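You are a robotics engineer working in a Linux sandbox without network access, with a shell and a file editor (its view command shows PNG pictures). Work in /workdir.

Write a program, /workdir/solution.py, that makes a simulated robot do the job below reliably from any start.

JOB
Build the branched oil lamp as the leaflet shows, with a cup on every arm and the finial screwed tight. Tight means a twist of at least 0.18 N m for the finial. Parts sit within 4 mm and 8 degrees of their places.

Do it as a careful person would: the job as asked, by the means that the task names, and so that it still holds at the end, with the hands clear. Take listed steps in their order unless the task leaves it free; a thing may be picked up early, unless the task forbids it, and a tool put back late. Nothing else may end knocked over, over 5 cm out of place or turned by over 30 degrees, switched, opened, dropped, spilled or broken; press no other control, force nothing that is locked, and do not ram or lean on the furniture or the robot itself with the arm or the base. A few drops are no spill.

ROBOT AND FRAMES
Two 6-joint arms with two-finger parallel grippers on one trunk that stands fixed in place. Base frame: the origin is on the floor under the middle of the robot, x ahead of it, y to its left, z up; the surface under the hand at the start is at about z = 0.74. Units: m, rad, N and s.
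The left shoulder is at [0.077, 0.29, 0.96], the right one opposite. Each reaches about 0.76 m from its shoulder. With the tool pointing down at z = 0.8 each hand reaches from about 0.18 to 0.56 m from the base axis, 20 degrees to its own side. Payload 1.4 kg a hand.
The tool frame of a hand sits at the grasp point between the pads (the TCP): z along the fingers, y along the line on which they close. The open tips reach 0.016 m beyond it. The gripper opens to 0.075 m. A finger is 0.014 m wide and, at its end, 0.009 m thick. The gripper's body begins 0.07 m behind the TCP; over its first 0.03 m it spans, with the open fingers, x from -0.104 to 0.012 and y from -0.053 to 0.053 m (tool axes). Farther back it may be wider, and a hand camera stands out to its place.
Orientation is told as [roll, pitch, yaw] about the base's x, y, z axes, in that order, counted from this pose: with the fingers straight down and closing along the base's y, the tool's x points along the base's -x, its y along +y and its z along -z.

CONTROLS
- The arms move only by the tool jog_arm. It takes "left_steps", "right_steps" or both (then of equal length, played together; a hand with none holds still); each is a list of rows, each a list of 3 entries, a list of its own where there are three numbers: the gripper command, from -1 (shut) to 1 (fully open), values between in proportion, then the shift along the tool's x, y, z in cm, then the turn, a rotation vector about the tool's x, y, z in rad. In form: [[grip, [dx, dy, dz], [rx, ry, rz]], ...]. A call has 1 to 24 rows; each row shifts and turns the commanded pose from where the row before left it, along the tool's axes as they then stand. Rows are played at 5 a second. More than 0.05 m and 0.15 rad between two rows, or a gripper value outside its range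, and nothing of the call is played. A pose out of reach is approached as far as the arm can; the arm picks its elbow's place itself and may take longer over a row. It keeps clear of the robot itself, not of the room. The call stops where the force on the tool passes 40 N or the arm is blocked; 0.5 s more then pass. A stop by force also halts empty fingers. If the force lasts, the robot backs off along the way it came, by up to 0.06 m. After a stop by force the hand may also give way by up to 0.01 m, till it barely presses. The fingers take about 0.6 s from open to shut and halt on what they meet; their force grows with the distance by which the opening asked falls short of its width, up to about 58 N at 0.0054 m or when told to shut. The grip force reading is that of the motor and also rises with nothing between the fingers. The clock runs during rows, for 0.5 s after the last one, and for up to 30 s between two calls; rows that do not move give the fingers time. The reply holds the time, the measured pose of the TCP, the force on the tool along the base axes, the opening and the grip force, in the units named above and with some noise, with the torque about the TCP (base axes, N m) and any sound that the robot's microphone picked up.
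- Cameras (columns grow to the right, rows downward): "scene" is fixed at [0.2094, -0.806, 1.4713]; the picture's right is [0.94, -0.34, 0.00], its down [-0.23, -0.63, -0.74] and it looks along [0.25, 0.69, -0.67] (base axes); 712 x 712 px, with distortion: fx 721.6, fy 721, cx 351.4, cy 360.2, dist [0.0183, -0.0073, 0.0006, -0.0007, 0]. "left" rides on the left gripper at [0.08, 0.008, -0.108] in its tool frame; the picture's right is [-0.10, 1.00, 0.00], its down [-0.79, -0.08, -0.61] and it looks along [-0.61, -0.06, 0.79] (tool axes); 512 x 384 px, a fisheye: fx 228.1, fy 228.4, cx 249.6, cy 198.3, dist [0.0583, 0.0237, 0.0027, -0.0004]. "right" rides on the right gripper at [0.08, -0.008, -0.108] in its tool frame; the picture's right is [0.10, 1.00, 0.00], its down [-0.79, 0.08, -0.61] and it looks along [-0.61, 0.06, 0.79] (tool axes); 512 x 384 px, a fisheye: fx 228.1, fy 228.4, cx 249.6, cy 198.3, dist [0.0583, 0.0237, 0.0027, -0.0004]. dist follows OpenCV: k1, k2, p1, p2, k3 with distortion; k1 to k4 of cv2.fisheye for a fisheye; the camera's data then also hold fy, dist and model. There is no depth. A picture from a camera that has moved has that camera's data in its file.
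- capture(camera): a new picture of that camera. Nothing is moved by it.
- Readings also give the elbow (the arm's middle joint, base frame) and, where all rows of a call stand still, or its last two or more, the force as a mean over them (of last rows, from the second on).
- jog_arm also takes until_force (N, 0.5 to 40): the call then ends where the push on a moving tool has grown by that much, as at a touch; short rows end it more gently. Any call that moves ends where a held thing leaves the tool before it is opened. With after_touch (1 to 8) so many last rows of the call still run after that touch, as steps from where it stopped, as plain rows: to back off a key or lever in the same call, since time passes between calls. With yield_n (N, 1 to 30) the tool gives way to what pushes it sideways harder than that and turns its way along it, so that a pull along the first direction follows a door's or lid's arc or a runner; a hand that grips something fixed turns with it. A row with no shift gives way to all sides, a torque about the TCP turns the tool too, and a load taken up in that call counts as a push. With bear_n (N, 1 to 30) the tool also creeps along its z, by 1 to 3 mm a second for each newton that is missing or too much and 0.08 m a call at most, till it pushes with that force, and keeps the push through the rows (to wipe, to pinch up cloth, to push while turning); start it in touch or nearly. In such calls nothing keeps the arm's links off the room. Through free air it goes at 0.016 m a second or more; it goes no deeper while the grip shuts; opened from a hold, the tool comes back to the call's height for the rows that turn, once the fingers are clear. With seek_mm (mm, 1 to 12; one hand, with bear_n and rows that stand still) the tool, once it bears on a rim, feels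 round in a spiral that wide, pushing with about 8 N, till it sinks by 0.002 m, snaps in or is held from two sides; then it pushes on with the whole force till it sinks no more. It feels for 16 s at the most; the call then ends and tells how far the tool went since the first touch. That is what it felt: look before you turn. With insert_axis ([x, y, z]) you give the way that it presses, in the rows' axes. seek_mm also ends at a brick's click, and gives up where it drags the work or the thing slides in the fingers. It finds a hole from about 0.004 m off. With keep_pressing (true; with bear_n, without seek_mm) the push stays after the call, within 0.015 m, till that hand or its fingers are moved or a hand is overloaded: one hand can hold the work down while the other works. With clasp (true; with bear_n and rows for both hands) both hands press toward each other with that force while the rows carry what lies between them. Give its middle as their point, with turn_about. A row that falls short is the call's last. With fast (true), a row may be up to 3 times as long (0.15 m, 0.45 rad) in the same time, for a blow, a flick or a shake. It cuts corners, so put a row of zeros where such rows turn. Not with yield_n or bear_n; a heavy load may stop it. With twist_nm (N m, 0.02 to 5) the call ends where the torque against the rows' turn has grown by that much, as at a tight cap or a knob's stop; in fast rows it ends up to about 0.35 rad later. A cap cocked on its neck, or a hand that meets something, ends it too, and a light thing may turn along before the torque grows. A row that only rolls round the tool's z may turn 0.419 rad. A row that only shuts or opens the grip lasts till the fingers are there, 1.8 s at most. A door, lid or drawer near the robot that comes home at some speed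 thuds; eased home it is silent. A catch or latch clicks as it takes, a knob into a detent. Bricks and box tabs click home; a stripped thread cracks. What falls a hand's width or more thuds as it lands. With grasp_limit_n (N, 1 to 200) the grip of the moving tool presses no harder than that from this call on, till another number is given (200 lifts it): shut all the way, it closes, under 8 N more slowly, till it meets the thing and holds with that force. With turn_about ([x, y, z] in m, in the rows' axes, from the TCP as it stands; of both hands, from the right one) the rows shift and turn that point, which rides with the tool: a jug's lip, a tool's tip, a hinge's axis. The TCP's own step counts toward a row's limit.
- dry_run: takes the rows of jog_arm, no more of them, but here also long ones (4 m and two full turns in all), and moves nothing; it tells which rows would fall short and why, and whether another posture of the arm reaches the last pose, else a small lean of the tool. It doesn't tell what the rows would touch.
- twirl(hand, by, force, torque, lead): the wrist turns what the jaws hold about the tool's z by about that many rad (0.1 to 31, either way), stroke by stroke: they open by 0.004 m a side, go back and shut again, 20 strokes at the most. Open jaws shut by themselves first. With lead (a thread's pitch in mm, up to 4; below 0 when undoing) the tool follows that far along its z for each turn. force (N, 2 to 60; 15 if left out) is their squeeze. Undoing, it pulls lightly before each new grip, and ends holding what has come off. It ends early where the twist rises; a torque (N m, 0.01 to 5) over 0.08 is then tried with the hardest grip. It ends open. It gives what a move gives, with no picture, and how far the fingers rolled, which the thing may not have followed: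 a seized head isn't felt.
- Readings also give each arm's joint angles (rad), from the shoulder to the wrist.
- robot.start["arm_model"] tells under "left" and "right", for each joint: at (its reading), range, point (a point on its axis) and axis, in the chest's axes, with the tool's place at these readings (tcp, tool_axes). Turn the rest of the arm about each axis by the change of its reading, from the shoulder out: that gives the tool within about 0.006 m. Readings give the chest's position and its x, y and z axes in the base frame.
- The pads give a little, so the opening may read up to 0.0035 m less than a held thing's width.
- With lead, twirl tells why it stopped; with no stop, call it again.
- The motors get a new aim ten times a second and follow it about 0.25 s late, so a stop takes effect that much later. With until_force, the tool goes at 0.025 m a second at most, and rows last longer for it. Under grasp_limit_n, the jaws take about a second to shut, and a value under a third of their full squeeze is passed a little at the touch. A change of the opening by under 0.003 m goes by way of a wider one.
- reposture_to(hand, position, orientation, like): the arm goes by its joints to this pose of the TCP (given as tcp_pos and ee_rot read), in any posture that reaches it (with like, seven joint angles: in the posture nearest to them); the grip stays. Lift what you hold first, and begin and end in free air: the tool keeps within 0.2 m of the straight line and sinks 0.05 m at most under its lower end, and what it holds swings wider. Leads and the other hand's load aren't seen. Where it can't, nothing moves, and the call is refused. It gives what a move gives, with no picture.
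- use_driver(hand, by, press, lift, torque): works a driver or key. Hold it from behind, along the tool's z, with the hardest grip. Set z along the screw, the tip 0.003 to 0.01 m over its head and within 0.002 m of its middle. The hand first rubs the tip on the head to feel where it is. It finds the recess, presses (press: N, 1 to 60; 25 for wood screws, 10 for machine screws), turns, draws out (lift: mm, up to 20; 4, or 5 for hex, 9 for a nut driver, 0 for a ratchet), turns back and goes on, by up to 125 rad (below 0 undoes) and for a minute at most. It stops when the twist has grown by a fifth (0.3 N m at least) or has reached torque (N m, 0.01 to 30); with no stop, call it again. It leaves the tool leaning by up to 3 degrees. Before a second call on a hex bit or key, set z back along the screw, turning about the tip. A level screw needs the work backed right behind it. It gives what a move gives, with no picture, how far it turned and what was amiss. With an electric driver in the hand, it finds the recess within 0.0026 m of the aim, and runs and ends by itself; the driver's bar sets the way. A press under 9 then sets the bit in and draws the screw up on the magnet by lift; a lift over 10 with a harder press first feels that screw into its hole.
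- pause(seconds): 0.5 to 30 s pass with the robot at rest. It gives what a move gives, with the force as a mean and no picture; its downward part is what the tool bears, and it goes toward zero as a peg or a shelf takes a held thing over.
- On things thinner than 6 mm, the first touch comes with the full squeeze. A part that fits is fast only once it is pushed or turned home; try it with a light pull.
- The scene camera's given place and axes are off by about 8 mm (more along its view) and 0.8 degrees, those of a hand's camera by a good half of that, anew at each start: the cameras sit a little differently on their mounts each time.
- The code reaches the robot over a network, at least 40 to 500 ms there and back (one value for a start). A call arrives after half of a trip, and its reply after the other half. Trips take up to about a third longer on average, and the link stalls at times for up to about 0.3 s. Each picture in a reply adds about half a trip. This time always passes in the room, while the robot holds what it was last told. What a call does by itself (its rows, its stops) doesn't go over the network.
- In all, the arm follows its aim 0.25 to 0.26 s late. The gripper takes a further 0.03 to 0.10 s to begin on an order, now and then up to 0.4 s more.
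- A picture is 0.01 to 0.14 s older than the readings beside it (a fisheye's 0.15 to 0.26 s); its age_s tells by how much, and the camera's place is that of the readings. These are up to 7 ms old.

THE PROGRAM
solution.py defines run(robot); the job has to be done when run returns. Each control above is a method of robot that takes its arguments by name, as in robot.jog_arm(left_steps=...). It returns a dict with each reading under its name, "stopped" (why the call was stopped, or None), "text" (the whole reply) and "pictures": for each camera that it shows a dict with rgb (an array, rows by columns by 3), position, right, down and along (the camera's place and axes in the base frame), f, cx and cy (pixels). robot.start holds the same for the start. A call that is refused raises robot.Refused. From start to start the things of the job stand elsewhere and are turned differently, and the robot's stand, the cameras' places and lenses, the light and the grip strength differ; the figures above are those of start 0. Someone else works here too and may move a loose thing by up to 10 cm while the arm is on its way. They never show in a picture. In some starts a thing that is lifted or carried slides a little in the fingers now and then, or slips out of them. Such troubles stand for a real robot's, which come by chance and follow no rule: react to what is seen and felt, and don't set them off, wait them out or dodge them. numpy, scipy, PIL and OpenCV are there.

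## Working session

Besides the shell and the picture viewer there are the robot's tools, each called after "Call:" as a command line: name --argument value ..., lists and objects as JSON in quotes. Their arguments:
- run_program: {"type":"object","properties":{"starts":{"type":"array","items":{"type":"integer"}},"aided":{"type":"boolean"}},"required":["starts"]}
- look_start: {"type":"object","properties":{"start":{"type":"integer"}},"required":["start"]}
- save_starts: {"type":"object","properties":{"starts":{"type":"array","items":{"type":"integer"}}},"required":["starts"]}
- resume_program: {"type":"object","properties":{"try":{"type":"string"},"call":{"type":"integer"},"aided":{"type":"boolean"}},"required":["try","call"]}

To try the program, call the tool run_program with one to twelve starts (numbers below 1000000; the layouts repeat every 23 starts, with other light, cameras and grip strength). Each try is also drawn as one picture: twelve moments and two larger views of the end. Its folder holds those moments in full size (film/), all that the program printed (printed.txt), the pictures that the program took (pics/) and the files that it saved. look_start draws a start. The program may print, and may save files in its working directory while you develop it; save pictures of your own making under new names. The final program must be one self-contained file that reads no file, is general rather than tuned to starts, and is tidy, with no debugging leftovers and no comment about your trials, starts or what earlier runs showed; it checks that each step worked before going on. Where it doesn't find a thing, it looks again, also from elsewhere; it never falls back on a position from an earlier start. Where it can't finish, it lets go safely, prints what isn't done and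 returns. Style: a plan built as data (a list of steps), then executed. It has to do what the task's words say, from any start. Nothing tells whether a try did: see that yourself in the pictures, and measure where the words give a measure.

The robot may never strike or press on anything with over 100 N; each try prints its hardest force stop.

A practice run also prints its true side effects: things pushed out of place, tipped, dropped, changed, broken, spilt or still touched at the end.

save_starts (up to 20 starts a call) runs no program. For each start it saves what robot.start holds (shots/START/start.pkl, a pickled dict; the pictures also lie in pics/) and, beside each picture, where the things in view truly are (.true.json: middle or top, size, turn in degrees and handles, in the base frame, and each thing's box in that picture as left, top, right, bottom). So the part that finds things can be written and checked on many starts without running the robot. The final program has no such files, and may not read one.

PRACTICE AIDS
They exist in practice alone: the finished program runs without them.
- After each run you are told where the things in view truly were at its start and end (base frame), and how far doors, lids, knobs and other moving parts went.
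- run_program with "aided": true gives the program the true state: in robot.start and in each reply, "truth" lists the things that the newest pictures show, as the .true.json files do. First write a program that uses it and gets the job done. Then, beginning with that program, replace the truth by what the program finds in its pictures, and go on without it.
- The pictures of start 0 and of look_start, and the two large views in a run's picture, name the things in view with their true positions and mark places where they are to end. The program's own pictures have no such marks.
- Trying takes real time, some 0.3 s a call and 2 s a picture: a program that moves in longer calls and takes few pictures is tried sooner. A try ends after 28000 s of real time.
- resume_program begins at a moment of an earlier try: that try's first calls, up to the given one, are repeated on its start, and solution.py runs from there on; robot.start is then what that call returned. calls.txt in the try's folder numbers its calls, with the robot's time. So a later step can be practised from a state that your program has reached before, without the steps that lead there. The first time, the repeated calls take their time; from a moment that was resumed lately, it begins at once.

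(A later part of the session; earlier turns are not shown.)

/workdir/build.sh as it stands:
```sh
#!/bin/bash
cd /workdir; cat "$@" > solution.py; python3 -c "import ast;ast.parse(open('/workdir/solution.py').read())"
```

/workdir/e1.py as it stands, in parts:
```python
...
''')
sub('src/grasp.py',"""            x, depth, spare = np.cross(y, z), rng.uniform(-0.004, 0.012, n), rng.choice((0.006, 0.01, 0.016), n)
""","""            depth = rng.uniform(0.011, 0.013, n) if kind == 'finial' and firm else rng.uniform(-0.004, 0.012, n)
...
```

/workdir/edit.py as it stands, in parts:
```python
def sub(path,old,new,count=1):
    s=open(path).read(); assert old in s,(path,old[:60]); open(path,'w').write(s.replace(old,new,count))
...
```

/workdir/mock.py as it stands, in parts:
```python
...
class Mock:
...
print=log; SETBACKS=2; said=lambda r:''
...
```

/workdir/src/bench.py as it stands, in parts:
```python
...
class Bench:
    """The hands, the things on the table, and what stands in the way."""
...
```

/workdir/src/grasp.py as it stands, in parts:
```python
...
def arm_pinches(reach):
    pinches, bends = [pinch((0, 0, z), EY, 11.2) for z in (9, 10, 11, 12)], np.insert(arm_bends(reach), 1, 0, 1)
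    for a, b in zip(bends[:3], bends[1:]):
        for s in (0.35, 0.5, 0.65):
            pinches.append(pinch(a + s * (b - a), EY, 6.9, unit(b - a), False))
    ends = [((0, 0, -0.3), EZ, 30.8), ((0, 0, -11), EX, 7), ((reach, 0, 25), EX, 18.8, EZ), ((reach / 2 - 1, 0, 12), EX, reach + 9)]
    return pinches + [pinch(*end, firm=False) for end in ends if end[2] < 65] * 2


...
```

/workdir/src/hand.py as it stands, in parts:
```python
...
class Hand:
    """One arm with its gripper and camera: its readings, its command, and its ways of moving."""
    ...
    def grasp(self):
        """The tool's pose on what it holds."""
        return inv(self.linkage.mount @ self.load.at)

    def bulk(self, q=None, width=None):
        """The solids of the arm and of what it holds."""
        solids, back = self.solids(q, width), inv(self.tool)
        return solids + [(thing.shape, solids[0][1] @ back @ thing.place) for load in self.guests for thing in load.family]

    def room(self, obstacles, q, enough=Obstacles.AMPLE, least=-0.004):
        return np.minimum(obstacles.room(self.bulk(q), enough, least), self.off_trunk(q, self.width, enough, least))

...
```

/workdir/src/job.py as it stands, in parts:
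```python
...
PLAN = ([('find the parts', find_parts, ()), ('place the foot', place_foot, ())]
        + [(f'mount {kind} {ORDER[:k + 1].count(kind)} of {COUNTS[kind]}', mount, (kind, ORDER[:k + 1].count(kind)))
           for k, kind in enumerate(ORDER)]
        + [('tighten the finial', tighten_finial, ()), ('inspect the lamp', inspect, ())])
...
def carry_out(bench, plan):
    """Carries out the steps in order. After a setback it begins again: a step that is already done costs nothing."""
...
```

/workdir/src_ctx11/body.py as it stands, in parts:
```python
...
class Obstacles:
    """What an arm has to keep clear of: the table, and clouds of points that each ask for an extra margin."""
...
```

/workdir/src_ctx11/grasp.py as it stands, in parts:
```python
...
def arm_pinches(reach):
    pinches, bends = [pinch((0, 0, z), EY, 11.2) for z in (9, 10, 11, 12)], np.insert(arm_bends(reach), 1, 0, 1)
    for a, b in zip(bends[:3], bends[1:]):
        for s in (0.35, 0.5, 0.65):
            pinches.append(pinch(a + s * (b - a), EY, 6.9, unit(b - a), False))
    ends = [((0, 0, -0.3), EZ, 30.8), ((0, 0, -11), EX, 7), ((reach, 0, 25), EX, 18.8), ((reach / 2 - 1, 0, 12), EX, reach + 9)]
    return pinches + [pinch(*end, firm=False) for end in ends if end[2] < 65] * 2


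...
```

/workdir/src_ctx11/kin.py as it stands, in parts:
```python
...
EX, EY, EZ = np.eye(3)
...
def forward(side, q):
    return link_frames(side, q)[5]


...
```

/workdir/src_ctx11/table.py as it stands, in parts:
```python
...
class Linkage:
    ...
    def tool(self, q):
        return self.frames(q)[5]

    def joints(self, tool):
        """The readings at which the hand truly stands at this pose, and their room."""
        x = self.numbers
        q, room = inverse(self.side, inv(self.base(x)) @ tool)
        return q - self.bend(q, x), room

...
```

```bash
cd /workdir; export OMP_NUM_THREADS=1; sed -n 95,146p src/kin.py; grep -n "class Linkage" -A62 src/table.py src/eyes.py src/cam.py | cut -c1-170 | head -90; cat > u17.py <<'EOF'
exec(open('/workdir/mock.py').read().split("if __name__")[0])
N=31; LOGF=open('/dev/null','w'); M=Mock(); STAT={}; BENCH=Bench(M)
_s=Hand.settle
def settle(self,tool,*a):
    q0=self.q
    try: _s(self,tool,*a)
    except Trouble:
        builtins.print('from',np.degrees(q0).round(),'to',np.degrees(self.joints(tool)[0]).round(),self.joints(tool)[1],'now',np.degrees(self.q).round(),tool[:3,3],self.tool[:3,3],self.reply['text']); raise SystemExit
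Hand.settle=settle
carry_out(BENCH,PLAN)
EOF
git diff --stat 2>/dev/null; cp src/grasp.py /tmp/grasp_new.py; python3 - <<'EOF'
from edit import *
G='src/grasp.py'
sub(G,"((reach, 0, 25), EX, 18.8, EZ)","((reach, 0, 25), EX, 18.8)")
EOF
timeout 300 python3 u17.py; cp /tmp/grasp_new.py src/grasp.py
```

```text
# ---------------------------------------------------------------- kinematics

SIDES = ('left', 'right')
SIGN = {'left': 1.0, 'right': -1.0}
Q_LOW = np.array([-2.583, -1.535, 0.035, -1.535, 0.035, -2.059])
Q_HIGH = np.array([3.019, 2.059, 3.054, 1.535, 3.106, 2.059])
UPPER_ARM, FOREARM, WRIST_DROP = 0.264, np.array([0.245, 0.0, 0.06]), 0.074
WRIST_IN_TOOL = np.array([-0.044, 0.0, -0.1663])


def shoulder(side):
    return np.array([0.06, 0.3 * SIGN[side], 0.96])


def link_frames(side, q):
    """Poses of the six links (the last one is the tool) for joint angles q (..., 6)."""
    q, s = np.asarray(q, float), SIGN[side]
    f1 = pose(spin(2, -s * q[..., 0]), shoulder(side))
    f2 = f1 @ pose(spin(1, q[..., 1]), (0.02, 0, 0))
    f3 = f2 @ pose(spin(1, q[..., 2] - np.pi / 2), (0, 0, UPPER_ARM))
    f4 = f3 @ pose(spin(1, q[..., 3] - np.pi / 2), FOREARM)
    f5 = f4 @ pose(spin(0, s * (q[..., 4] - np.pi / 2)), (0, 0, -WRIST_DROP))
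    f6 = f5 @ pose(spin(2, s * q[..., 5]) @ DOWN) @ pose(p=-WRIST_IN_TOOL)
    return f1, f2, f3, f4, f5, f6


def forward(side, q):
    return link_frames(side, q)[5]


def inverse(side, T):
    """Joint angles for tool poses T (..., 4, 4), and how far (rad) they keep from the joints' ends."""
    s, R = SIGN[side], T[..., :3, :3]
    w = T[..., :3, 3] + R @ WRIST_IN_TOOL - shoulder(side)
    azimuth = np.arctan2(w[..., 1], w[..., 0])
    M = spin(2, -azimuth) @ R @ DOWN
    pitch = np.arctan2(M[..., 0, 2], M[..., 2, 2])
    sway = -np.arcsin(np.clip(M[..., 1, 2], -1, 1))
    roll = np.arctan2(M[..., 1, 0], M[..., 1, 1])
    u = np.hypot(w[..., 0], w[..., 1]) - 0.02 + WRIST_DROP * np.sin(pitch)
    v = w[..., 2] + WRIST_DROP * np.cos(pitch)
    a, b = UPPER_ARM, np.linalg.norm(FOREARM)
    cosine = (u * u + v * v - a * a - b * b) / (2 * a * b)
    bend = np.arccos(np.clip(cosine, -1, 1))
    lean = np.arctan2(u, v) - np.arctan2(b * np.sin(bend), a + b * np.cos(bend))
    elbow = bend + np.arctan2(FOREARM[2], FOREARM[0])
    q = np.stack([-s * azimuth, lean, elbow, wrap(pitch - lean - elbow + np.pi),
                  np.pi / 2 + s * sway, s * roll], -1)
    room = np.minimum(q - Q_LOW, Q_HIGH - q).min(-1)
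    room = np.minimum(room, np.where(cosine < 1, bend - 0.3, -0.3 - (cosine - 1)))
    return q, room
src/table.py:145:class Linkage:
src/table.py-146-    """The true pose of a hand and its camera, from the motors' readings.
src/table.py-147-
src/table.py-148-    Its numbers: the joints' offsets, the lean of the arm's base, the camera's seat, and each joint's
src/table.py-149-    sag and play under weight."""
src/table.py-150-    DEG, MM = np.radians(1), 0.001
src/table.py-151-    USUAL = np.r_[np.zeros(18), np.array([0, .04, .02, .2, .03, 0, 0, 0, 0, .2, .13, 0]) * DEG]
src/table.py-152-    DOUBT = np.r_[np.array([.5, .7, .7, 3, 1.5, 1.5]) * DEG, [3 * MM] * 3, np.array([.7, 1.2, .3]) * DEG,
src/table.py-153-                  [4 * MM] * 3, [.6 * DEG] * 3,
src/table.py-154-                  np.array([.001, .03, .05, .08, .06, .001, .001, .001, .001, .1, .07, .001]) * DEG]
src/table.py-155-
src/table.py-156-    def __init__(self, side):
src/table.py-157-        self.side, self.numbers, self.sightings = side, self.USUAL.copy(), []
src/table.py-158-
src/table.py-159-    def base(self, x):
src/table.py-160-        return shift(*shoulder(self.side)) @ twist(x[6:12]) @ shift(*-shoulder(self.side))
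src/table.py-161-
src/table.py-162-    def bend(self, q, x, torque=None):
src/table.py-163-        torque = gravity_torques(self.side, q) if torque is None else torque
src/table.py-164-        return x[:6] + x[18:24] * torque + x[24:] * np.tanh(torque / 0.15)
src/table.py-165-
src/table.py-166-    def frames(self, q):
src/table.py-167-        base = self.base(self.numbers)
src/table.py-168-        return [base @ f for f in link_frames(self.side, q + self.bend(q, self.numbers))]
src/table.py-169-
src/table.py-170-    def tool(self, q):
src/table.py-171-        return self.frames(q)[5]
src/table.py-172-
src/table.py-173-    def joints(self, tool):
src/table.py-174-        """The readings at which the hand truly stands at this pose, and their room."""
src/table.py-175-        x = self.numbers
src/table.py-176-        q, room = inverse(self.side, inv(self.base(x)) @ tool)
src/table.py-177-        return q - self.bend(q, x), room
src/table.py-178-
src/table.py-179-    @property
src/table.py-180-    def mount(self):
src/table.py-181-        return MOUNT[self.side] @ twist(self.numbers[12:18])
src/table.py-182-
src/table.py-183-    def misfit(self, x, cameras, q, torque):
src/table.py-184-        """How the cameras of the sightings differ from the model's, in units of its usual error."""
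src/table.py-185-        model = self.base(x) @ forward(self.side, q + self.bend(q, x, torque)) @ MOUNT[self.side] @ twist(x[12:18])
src/table.py-186-        turn = Rotation.from_matrix(cameras[:, :3, :3] @ np.swapaxes(model[:, :3, :3], 1, 2)).as_rotvec()
src/table.py-187-        return np.c_[(cameras[:, :3, 3] - model[:, :3, 3]) / 0.0005, turn / 0.0015].ravel()
src/table.py-188-
src/table.py-189-    def record(self):
src/table.py-190-        q = np.array([v.q for v in self.sightings])
src/table.py-191-        return np.array([v.at for v in self.sightings]), q, gravity_torques(self.side, q)
src/table.py-192-
src/table.py-193-    def believable(self):
src/table.py-194-        """Drops the sightings that the model is far from explaining, and gives the rest."""
src/table.py-195-        if self.sightings:
src/table.py-196-            worst = np.abs(self.misfit(self.numbers, *self.record())).reshape(-1, 6).max(1)
src/table.py-197-            self.sightings = [view for view, miss in zip(self.sightings, worst) if miss < 15]
src/table.py-198-        return self.sightings
src/table.py-199-
src/table.py-200-
src/table.py-201-def calibrate(linkages):
src/table.py-202-    """Fits the linkages to their sightings, and shifts, turns and scales the sightings to suit."""
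src/table.py-203-    records, middle = [k.record() for k in linkages], np.array([0.45, 0, TABLE])
src/table.py-204-
src/table.py-205-    def regauged(cameras, g):
src/table.py-206-        out = cameras.copy()
src/table.py-207-        out[:, :3, 3] = (out[:, :3, 3] - middle) * (1 + 0.03 * g[3])
from [ 68.  26. 103.  29. 149. -90.] to [ 89.  83.  14.   2. 165. -85.] -2.8553744657779236 now [ 68.  26. 103.  29. 149. -90.] [0.2516 0.5626 1.0247] [0.3679 0.0141 0.9728] 
```

```bash
cd /workdir; export OMP_NUM_THREADS=1; cat > u17.py <<'EOF'
exec(open('/workdir/mock.py').read().split("if __name__")[0])
N=31; LOGF=open('/dev/null','w'); M=Mock(); STAT={}; BENCH=Bench(M)
_r=Hand.route
def route(self,goal,obst,*a):
    r=_r(self,goal,obst,*a)
    if r is None:
        ends=np.array([self.q,goal]); builtins.print(M.calls,self.side,'no route',np.degrees(ends).round().tolist(),forward(self.side,ends)[:,:3,3].round(3).tolist(),'room',self.room(obst,ends)*1e3,'other',np.degrees(self.other.q).round(),self.other.tool[:3,3],[f.name for f in traceback.extract_stack()[-5:-1]])
        if self.other.load:
            builtins.print('  parts',[Obstacles(c[:0]+(c[0].data,c[1]),table=False).room(self.bulk(ends))*1e3 for c in obst.clouds])
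            builtins.print('  again',[_r(self,goal,obst) is not None for _ in range(6)]); raise SystemExit
    return r
Hand.route=route
carry_out(BENCH,PLAN)
EOF
cp src/grasp.py /tmp/grasp_new.py; python3 - <<'EOF'
from edit import *
G='src/grasp.py'
sub(G,"((reach, 0, 25), EX, 18.8, EZ)","((reach, 0, 25), EX, 18.8)")
EOF
timeout 300 python3 u17.py; cp /tmp/grasp_new.py src/grasp.py; cat src/eyes.py
```

```text
137 left no route [[26.0, 42.0, 106.0, 32.0, 16.0, 97.0], [29.0, 70.0, 42.0, 51.0, 11.0, 62.0]] [[0.327, -0.024, 0.903], [0.431, -0.097, 0.938]] room [-6.2031  8.2741] other [ 50.  14.  90.  76. 112. -90.] [ 0.3575 -0.1067  1.0025] ['watch_seat', 'watch', 'watch', 'travel']
  parts [array([30., 30.]), array([30., 30.]), array([30., 30.]), array([27.6673, 25.8481]), array([-6.2031,  8.2741])]
  again [True, False, True, True, False, False]


# ---------------------------------------------------------------- looking

SURVEY = np.radians([[52, -3, 99, 60, 109, 72], [-3, 8, 101, 50, 109, 82], [-20, 10, 95, 56, 103, 105],
                     [28, 9, 88, 57, 85, -11], [24, 7, 92, 51, 69, -79], [10, -9, 112, 37, 60, -103],
                     [-18, 1, 110, 47, 61, -103], [-26, 10, 115, 36, 101, -106], [-53, -3, 116, 64, 73, -59],
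                     [-46, 7, 112, 37, 67, -87], [-28, -5, 112, 53, 59, -44], [-36, 8, 119, 29, 71, -28]])
PARKED = np.radians([-50, -10, 100, 65, 90, 0])


class Eyes:
    """Takes pictures with the hands' cameras and tells where they were taken from."""

    def __init__(self, robot, hands):
        self.robot, self.hands, self.map = robot, hands, None

    def capture(self, hand):
        picture = self.robot.capture(camera=hand.side)['pictures'][hand.side]
        view = View(picture, hand.lens, hand.place, hand.side)
        view.q, hand.view = hand.q, view
        own = hand.solids(seen=True)
        covered = np.zeros(view.hidden.shape, np.uint8)
        for shape, at in own[:2] + own[4:] + hand.other.solids(seen=True):
            X = apply(inv(view.at) @ at, shape.skin)
            X = X[X[:, 2] > 0.15 * np.linalg.norm(X, axis=1)]
            if len(X) > 2:
                cv2.fillConvexPoly(covered, cv2.convexHull(view.lens.project(X).round().astype(np.int32)), 1)
        view.hidden = cv2.dilate(covered, np.ones((7, 7), np.uint8)) > 0
        return view

    def chart(self, views):
        """Makes the table's map from first pictures, and learns from them how the arms truly stand."""
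        placed = [max(views[:4], key=lambda v: v.table().sum())]
        self.map = TableMap(placed)
        for lap in range(4):
            before = len(placed)
            for view in views + views:
                if view not in placed and self.map.locate(view, wide=True):
                    self.map.add(view)
                    placed.append(view)
            if len(placed) < 4 or (lap > 1 and len(placed) == before):
                break
            self.map.adjust(placed)
            for hand in self.hands:
                hand.linkage.sightings = [v for v in placed if v.side == hand.side]
            calibrate([hand.linkage for hand in self.hands if hand.linkage.sightings])
            placed = [v for hand in self.hands for v in hand.linkage.believable()]
            self.map = TableMap(placed)
            for hand in self.hands:
                for view in views:
                    if view.side == hand.side and view not in placed:
                        view.at = hand.linkage.tool(view.q) @ hand.linkage.mount
        if any(len(hand.linkage.sightings) < 5 for hand in self.hands):
            raise Trouble('the pictures of the table do not fit together')
        for view in placed:
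            view.information = spread(0.4, 0.08)
        for hand in self.hands:
            hand.linkage.sightings = []
        return placed

    def look(self, hand):
        """A new picture; where the table tells its place, the hand's place is corrected too."""
        view = self.glance(hand)
        if self.map.locate(view):
            hand.trust(view)
        return view

    def glance(self, hand):
        """A new picture from where the joints' readings put the camera."""
        view = self.capture(hand)
        view.information = spread(2, 0.4)
        return view

    def viewpoint(self, hand, target, obstacles, blockers, distance, liking, radius=0.03):
        """Joint angles from which the hand's camera sees the target freely, from a direction that is liked."""
        rng, n = hand.rng, 20000
        q = rng.uniform(Q_LOW + 0.15, Q_HIGH - 0.15, (n, 6))
        q[:, :3], q[:, 3] = (0, 0, 1.5), rng.uniform(-1.0, 2.1, n)
        heading = np.arctan2(*(target - shoulder(hand.side))[1::-1])
        q[:, 0] = -SIGN[hand.side] * heading + rng.uniform(-0.7, 0.7, n)
        cameras, span = forward(hand.side, q) @ hand.linkage.mount, distance * (1 + 1.1 * rng.random(n) ** 1.5)
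        rim, pixels = np.minimum(radius / span * 228, 70), rng.uniform((-230, -190), (230, 20), (n, 2))
        framed = (np.linalg.norm(pixels, axis=1) < 255 - rim) & (np.abs(pixels[:, 1] + 85) < 105 - rim)
        framed &= (pixels[:, 1] < -35 - rim) | (np.abs(pixels[:, 0]) > 85 + rim)
        toward = -np.einsum('nij,nj->ni', cameras[:, :3, :3], hand.lens.rays(pixels + (253, 195)))
        cameras[:, :3, 3] = target + span[:, None] * toward
        q, reach = hand.linkage.joints(cameras @ inv(hand.linkage.mount))
        cost = np.log(span / distance) - liking(toward) + 0.5 * np.linalg.norm((q - hand.q) * hand.LEVER, axis=1)
        order = np.nonzero(framed & (reach > 0.12) & (cameras[:, 2, 3] > TABLE + 0.035))[0]
        probes = target + np.vstack([np.zeros(3), 0.25 * radius * np.eye(3), -0.25 * radius * np.eye(3)[:2]])
        for batch in np.array_split(order[np.argsort(cost[order])], 1 + len(order) // 100):
            for k in batch[hand.room(obstacles, q[batch], 0.015, 0.014) > 0.014]:
                if not any(shape.hides(apply(inv(at), probes), apply(inv(at), cameras[k, :3, 3])).any() for shape, at in blockers):
                    yield q[k]
```

```bash
cd /workdir; ls; wc -l src/*.py; cat mk.sh; cat exp/e11.py
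```

```text
build.sh
ck.py
crops.py
dev.py
dim.py
ds
e1.py
edit.py
exp
held.py
lg.py
lg.sh
mk.sh
mkbench.py
mkds.py
mock.py
mockall.sh
mont.py
ov.py
ovs.py
pics
replay.py
runs
s10.py
s11.py
s12.py
s13.py
s14.py
s15.py
s7.py
s8.py
s9.py
sdbg.py
shots
solution.py
src
src_ctx10
src_ctx11
src_ctx4
src_ctx7
src_ctx8
start0
study1.py
study2.py
study3.py
study4.py
study5.py
study6.py
t1.py
t10.py
t11.py
t12.py
t13.py
t14.py
t15.py
t16.py
t17.py
t18.py
t19.py
t2.py
t20.py
t21.py
t22.py
t23.py
t24.py
t3.py
t4.py
t5.py
t6.py
t7.py
t8.py
t9.py
tdet.py
u1.py
u10.py
u11.py
u12.py
u13.py
u14.py
u15.py
u16.py
u17.py
u2.py
u3.py
u4.py
u5.py
u6.py
u7.py
u8.py
u9.py
v
why.py
   208 src/bench.py
    79 src/body.py
   166 src/cam.py
    95 src/eyes.py
   332 src/find.py
   144 src/fit.py
   104 src/grasp.py
   228 src/hand.py
    12 src/head.py
   174 src/job.py
   146 src/kin.py
    59 src/parts.py
   360 src/plan.py
   166 src/shape.py
   422 src/skills.py
   219 src/table.py
  2914 total
#!/bin/bash
cd /workdir; f=""; for m in ${MODS:-head kin cam table shape fit body hand parts find eyes grasp bench plan skills job}; do f="$f src/$m.py"; done; ./build.sh $f "$@"
def print(*a): log('PRINT',*a); builtins.print(R.n,*a)
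def traced(name):
    f=globals()[name]
    def g(*a,**k):
        t=time.process_time()
        d=[x.side if isinstance(x,Hand) else '%s%s'%(x.kind,(x.middle*1e3).round()) if isinstance(x,Thing) else '%s %s pivot %.2f drop %.3f tilt %.0f'%(x.hand.side,x.kind,x.pivot,x.drop,np.degrees(np.arccos(-x.aim(0)[2,2] if x.hand.load else 1))) if isinstance(x,Mount) else 'grasp pinch %s z %s d %.1f'%((x.pinch*1e3).round(),x.tools[:3,2],x.depth*1e3) if isinstance(x,Grasps) else '' for x in a]
        if not name.startswith('plan'): log(' >',name,*[x for x in d if x])
        r=f(*a,**k)
        if name.startswith('plan'): log(' ',name,*[x for x in d if x],'cpu %.1f'%(time.process_time()-t),len(r) if isinstance(r,list) else r is not None)
        return r
    globals()[name]=g
for name in 'pick put_down slide hand_over seat plan_direct plan_pass plan_stagings plan_slides'.split(): traced(name)
_search=Bench.search
def search(self,views,low,high):
    old=list(self.things); _search(self,views,low,high)
    log(' search',len(views),'found',[(t.kind,(t.middle*1e3).round().tolist(),round(float(t.likeness),2)) for t in self.things if t not in old][:3],'missing',{k:v for k,v in self.missing().items() if v})
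Bench.search=search
import resource
def logged(bench,name,step):
    def g(*a):
        n=R.n; log('==',name)
        try: step(*a)
        except Trouble:
            if R.n>n and len(CK)<7: CK.append(1); checkpoint(str(R.n),(bench,))
            if START in STACK_ONLY and 'finial' in name and bench.mounted('bowl') and not bench.held() and R.n>n+60: raise RuntimeError('finial failed')
            raise
        if R.n>n:
            log('   done real %.0f cpu %.0f rss %d'%(time.time()-T0,time.process_time(),resource.getrusage(resource.RUSAGE_SELF).ru_maxrss//1024))
            if not CK and step is find_parts: CK.append(1); gauge(bench); checkpoint('boot',(bench,))
            if bench.lamp: log('   true off',[(t.kind,true_off(t)) for t in bench.lamp.family if t.kind=='foot' or t.kind in name])
        if time.time()-T0>LIMIT: raise RuntimeError('time is up')
    return g
CK=[]; SETBACKS=4; LIMIT=4800
START=int(os.getcwd().split('start')[-1].split('/')[0]) if 'start' in os.getcwd() else -1
def main(robot):
    bench=Bench(robot); plan=PLAN
    log('cwd',os.getcwd())
    if START in STACK_ONLY: plan=[p for p in PLAN if 'arm' not in p[0] and 'cup' not in p[0]]
    if START in STACK_ONLY: global SETBACKS; SETBACKS=3
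    undone=carry_out(bench,[(n,logged(bench,n,s),a) for n,s,a in plan])
    print('undone',undone[:1],len(undone))
_missing=Bench.find_missing; SWEEPS=[0]
def find_missing(self):
    if any(self.missing().values()): SWEEPS[0]+=1
    if time.time()-T0>LIMIT: raise RuntimeError('time is up')
    _missing(self)
Bench.find_missing=find_missing
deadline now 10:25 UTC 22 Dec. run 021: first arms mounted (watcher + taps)
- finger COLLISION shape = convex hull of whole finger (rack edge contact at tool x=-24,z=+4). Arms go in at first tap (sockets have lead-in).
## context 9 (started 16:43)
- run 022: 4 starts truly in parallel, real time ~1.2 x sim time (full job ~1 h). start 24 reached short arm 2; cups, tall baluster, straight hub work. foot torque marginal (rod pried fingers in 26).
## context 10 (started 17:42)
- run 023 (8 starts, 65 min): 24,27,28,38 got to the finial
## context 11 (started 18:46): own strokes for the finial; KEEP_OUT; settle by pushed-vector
```

```bash
cd /workdir; cat src/hand.py
```

```text
# ---------------------------------------------------------------- moving a hand

class Trouble(Exception):
    """A step did not work out."""


class Slip(Trouble):
    """A part has slipped out of the fingers."""

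    def __init__(self, thing):
        super().__init__(f'the {thing.kind} slipped out of the fingers')
        self.thing = thing


class Hand:
    """One arm with its gripper and camera: its readings, its command, and its ways of moving."""
    OPEN = 0.075
    LEVER = np.array([0.4, 0.45, 0.35, 0.28, 0.2, 0.12])      # how far the hand moves for a turn of each joint
    FRICTION = np.radians([0.14, 0.45, -0.35, 0.32, 0.14, -0.17])     # how far each joint may stick off its aim
    STIFFNESS = np.array([80, 80, 80, 10, 10, 10])                    # N m per rad
    SHAKE = np.r_[np.linspace(2, 0.4, 14) * (-1) ** np.arange(14), 0]     # a dying shake brings the joints to their aims

    def __init__(self, robot, side):
        self.robot, self.side, self.linkage = robot, side, Linkage(side)
        self.offset, self.opening, self.guests, self.hold, self.other = np.eye(4), self.OPEN, [], None, None
        self.lens, self.view, self.rng = Lens(robot.start['pictures'][side]), None, np.random.default_rng(0)
        self.sure, self.reply, self.contact, self.bias = True, robot.start, np.zeros(3), np.zeros(6)
        self.note(robot.start)
        self.command = self.reading

    def note(self, reply):
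        turn = Rotation.from_euler('xyz', reply[self.side + '_ee_rot']).as_matrix()
        self.reading = pose(turn @ DOWN, reply[self.side + '_tcp_pos'])
        self.q, self.width = inverse(self.side, self.reading)[0], reply[self.side + '_width']
        self.force = np.array(reply.get(self.side + '_mean force', reply[self.side + '_contact_force']), float)
        self.torque = np.array(reply[self.side + '_torque'], float)

    def call(self, control, **arguments):
        self.reply = getattr(self.robot, control)(**arguments)
        self.note(self.reply)
        self.other.note(self.reply)

    @property
    def tool(self):
        """Where the tool truly is."""
        return self.offset @ self.linkage.tool(self.q)

    def joints(self, tool):
        return self.linkage.joints(inv(self.offset) @ tool)

    def rough_joints(self, tool):
        """Joint angles without the small bends, and their room: quick for many poses."""
        q, room = inverse(self.side, inv(self.linkage.base(self.linkage.numbers)) @ tool)
        q = q - self.linkage.numbers[:6]
        return q, np.minimum(room, np.minimum(q - Q_LOW, Q_HIGH - q).min(-1))

    def solids(self, q=None, width=None, seen=False):
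        """The solids of the gripper, and then those of the limbs."""
        frames = [self.offset @ f for f in self.linkage.frames(self.q if q is None else q)]
        return (gripper(self.side, frames[5], self.width if width is None else width, seen)
                + [(shape, frames[k]) for k, shape in LIMBS])

    @property
    def place(self):
        """Where the camera truly is."""
        return self.tool @ self.linkage.mount

    @property
    def chain(self):
        return [(self.view, False)]

    def trust(self, view):
        """Corrects the hand's place by that of its newest picture."""
        self.offset = view.at @ inv(self.linkage.tool(view.q) @ self.linkage.mount)

    @property
    def load(self):
        return self.guests[0] if self.guests else None

    @property
    def weight(self):
        return sum(WEIGHTS[thing.kind] for load in self.guests for thing in load.family)

    @property
    def grasp(self):
        """The tool's pose on what it holds."""
        return inv(self.linkage.mount @ self.load.at)

    def bulk(self, q=None, width=None):
        """The solids of the arm and of what it holds."""
        solids, back = self.solids(q, width), inv(self.tool)
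        return solids + [(thing.shape, solids[0][1] @ back @ thing.place) for load in self.guests for thing in load.family]

    def room(self, obstacles, q, enough=Obstacles.AMPLE, least=-0.004):
        return np.minimum(obstacles.room(self.bulk(q), enough, least), self.off_trunk(q, self.width, enough, least))

    def off_trunk(self, q, width, enough, least):
        """How much nearer to the trunk the robot would let the gripper come."""
        return KEEP_OUT.room(gripper(self.side, forward(self.side, q), width), enough, least)

    def play(self, aims, rest=0, **options):
        """Plays commanded poses as rows; tells why they were cut short, if they were."""
        aims = list(aims) + [aims[-1] if len(aims) else self.command] * rest
        grip = float(np.clip(2 * self.opening / self.OPEN - 1, -1, 1))
        for first in range(0, len(aims), 24):
            batch = [self.command] + aims[first:first + 24]
            moves = [untwist(inv(a) @ b) for a, b in zip(batch, batch[1:])]
            rows = [[grip, (100 * m[:3]).tolist(), m[3:].tolist()] for m in moves]
            self.call('jog_arm', **{self.side + '_steps': rows}, **options)
            stop = self.reply['stopped'] or ('out of reach' in self.reply['text'] and 'out of reach')
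            self.command = self.reading if stop else batch[-1]
            if stop and self.load and 'left the tool' in stop:
                raise Slip(self.load)
            if stop:
                return stop
        return None

    def braced(self, q):
        """What to ask of the soft joints, so that they come to these angles under the load and the contact that is meant."""
        rates = (forward(self.side, q + 1e-6 * np.eye(6)) - forward(self.side, q))[:, :3, 3] / 1e-6
        q = q + self.bias - rates @ (self.contact - self.weight * EZ) / self.STIFFNESS
        return np.clip(q, Q_LOW + (0.01, 0.01, 0.35, 0.01, 0.01, 0.01), Q_HIGH - 0.01)

    def aims(self, corners):
        """Commanded poses along straight lines between joint angles, in steps that a row allows."""
        aims, last, corners = [], self.command, [self.braced(q) for q in corners]
        for a, b in zip([inverse(self.side, self.command)[0]] + list(corners), corners):
            n = 1
            while True:
                leg = forward(self.side, a + np.linspace(0, 1, n + 1)[1:, None] * (b - a))
                worst = max(max(d / 0.04, t / 0.14) for d, t in map(gap, [last] + list(leg), leg))
                if worst <= 1:
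                    break
                n = max(n + 1, int(n * worst))
            aims, last = aims + list(leg), leg[-1]
        return aims

    def route(self, goal, obstacles, margin=0.012):
        """Joint angles, one after the other, that lead freely to the goal; None if there are none."""
        rng, ends = self.rng, np.array([self.q, goal])
        tools, slack = forward(self.side, ends), np.minimum(self.room(obstacles, ends) - 0.002, margin)
        away = [moved(T, d) for T in tools for d in (0.05 * EZ, 0.12 * EZ, 0.2 * EZ, -0.07 * T[:3, 2])]
        lifted, reach = inverse(self.side, np.array(away))
        drawn = ends[rng.integers(0, 2, 90)] + rng.normal(0, 0.3, (90, 6)) * (1, 0.6, 0.6, 1, 1, 1) - (0, 0.2, 0.2, 0, 0, 0)
        nodes = np.clip(np.vstack([lifted[reach > -0.4], drawn]), Q_LOW + 0.15, Q_HIGH - 0.15)
        nodes[:, 2] = np.maximum(nodes[:, 2], 0.6)
        nodes = np.vstack([ends, nodes])
        cost = np.linalg.norm((nodes[:, None] - nodes) * self.LEVER, axis=-1) + 0.03
        checked = set()
        for attempt in range(150):
            if attempt == 1:
                cramped = 2 + np.nonzero(self.room(obstacles, nodes[2:], margin) < margin)[0]
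                cost[cramped], cost[:, cramped] = 0, 0
            before, path = dijkstra(cost, indices=0, return_predecessors=True)[1], [1]
            while path[0] > 0:
                path.insert(0, before[path[0]])
            if path[0] < 0:
                return None
            for a, b in zip(path, path[1:]):
                if (a, b) not in checked:
                    s = steps(cost[a, b], 0.012)
                    q = nodes[a] + s[:, None] * (nodes[b] - nodes[a])
                    need = (slack + 0.2 * np.linalg.norm((q[:, None] - ends) * self.LEVER, axis=-1) - 0.003).min(1)
                    if (self.room(obstacles, q, margin) < np.minimum(need, margin)).any():
                        cost[a, b] = cost[b, a] = 0
                        break
                    checked.add((a, b))
            else:
                return nodes[path[1:]]
        return None

    def follow(self, tools, shake=False, **options):
        """Leads the tool along true poses, making up for the joints' friction."""
        path, room = self.joints(np.array(tools))
        if room.min() < -0.25:
            return 'out of reach'
        corners, way = [], np.zeros(6)
        for last, q in zip([self.q] + list(path), path):
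            way = np.clip(way + (q - last) / 0.002, -1, 1)
            corners.append(q + np.abs(self.FRICTION) * way)
        if shake:
            corners[-1:] = path[-1] + np.outer(self.SHAKE, self.FRICTION)
        return self.play(self.aims(corners), 1, **options)

    def glide(self, tool, pace=0.015, **options):
        """Moves the tool straight to a true pose."""
        start = self.tool
        distance, angle = gap(start, tool)
        n = max(pieces(distance, pace), pieces(angle, 0.1))
        return self.follow([between(start, tool, s) for s in np.arange(1, n + 1) / n], **options)

    def settle(self, tool, within=0.0012):
        """Glides through free air to a pose, and corrects till the readings agree."""
        bias, pushed = self.bias, np.zeros(3)
        for _ in range(4):
            stop = self.glide(tool, shake=True)
            (distance, angle), short = gap(self.tool, tool), (tool - self.tool)[:3, 3]
            if stop or distance > 0.015 or short @ pushed > 0.0067 ** 2:
                self.bias = bias
                raise Trouble(f'the {self.side} hand was held up')
            gain = np.clip(distance / 0.005, 0.45, 0.85)
            self.bias, pushed = self.bias + gain * (self.joints(tool)[0] - self.q), pushed + gain * short
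            if distance < within and angle < 10 * within:
                break

    def travel(self, goal, obstacles, shake=False):
        """Goes through free air to these joint angles; tells whether it got there. If stopped, it backs off."""
        self.offset, self.bias, self.contact = np.eye(4), np.zeros(6), np.zeros(3)
        for _ in range(3):
            route = self.route(goal, obstacles)
            if route is None:
                return False
            way = np.sign(goal - np.vstack([self.q, route])[-2])
            end = goal + np.outer(self.SHAKE, self.FRICTION) if shake else [goal + 0.8 * way * np.abs(self.FRICTION)]
            trail = [self.command] + self.aims([q for q in route for _ in range(2)] + list(end))
            if not self.play(trail[1:], 1):
                if shake and not self.load:
                    self.command = between(self.command, self.reading, 0.3)
                return True
            came = np.argmin([np.dot(gap(self.reading, aim), (1, 0.2)) for aim in trail])
            self.play(self.aims(inverse(self.side, np.array(trail[:max(came, 1)][:-4:-1]))[0]), 1)
        return False

    def grip(self, opening, **options):
        self.opening = min(opening, self.OPEN)
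        return self.play([], 2, **options)
```

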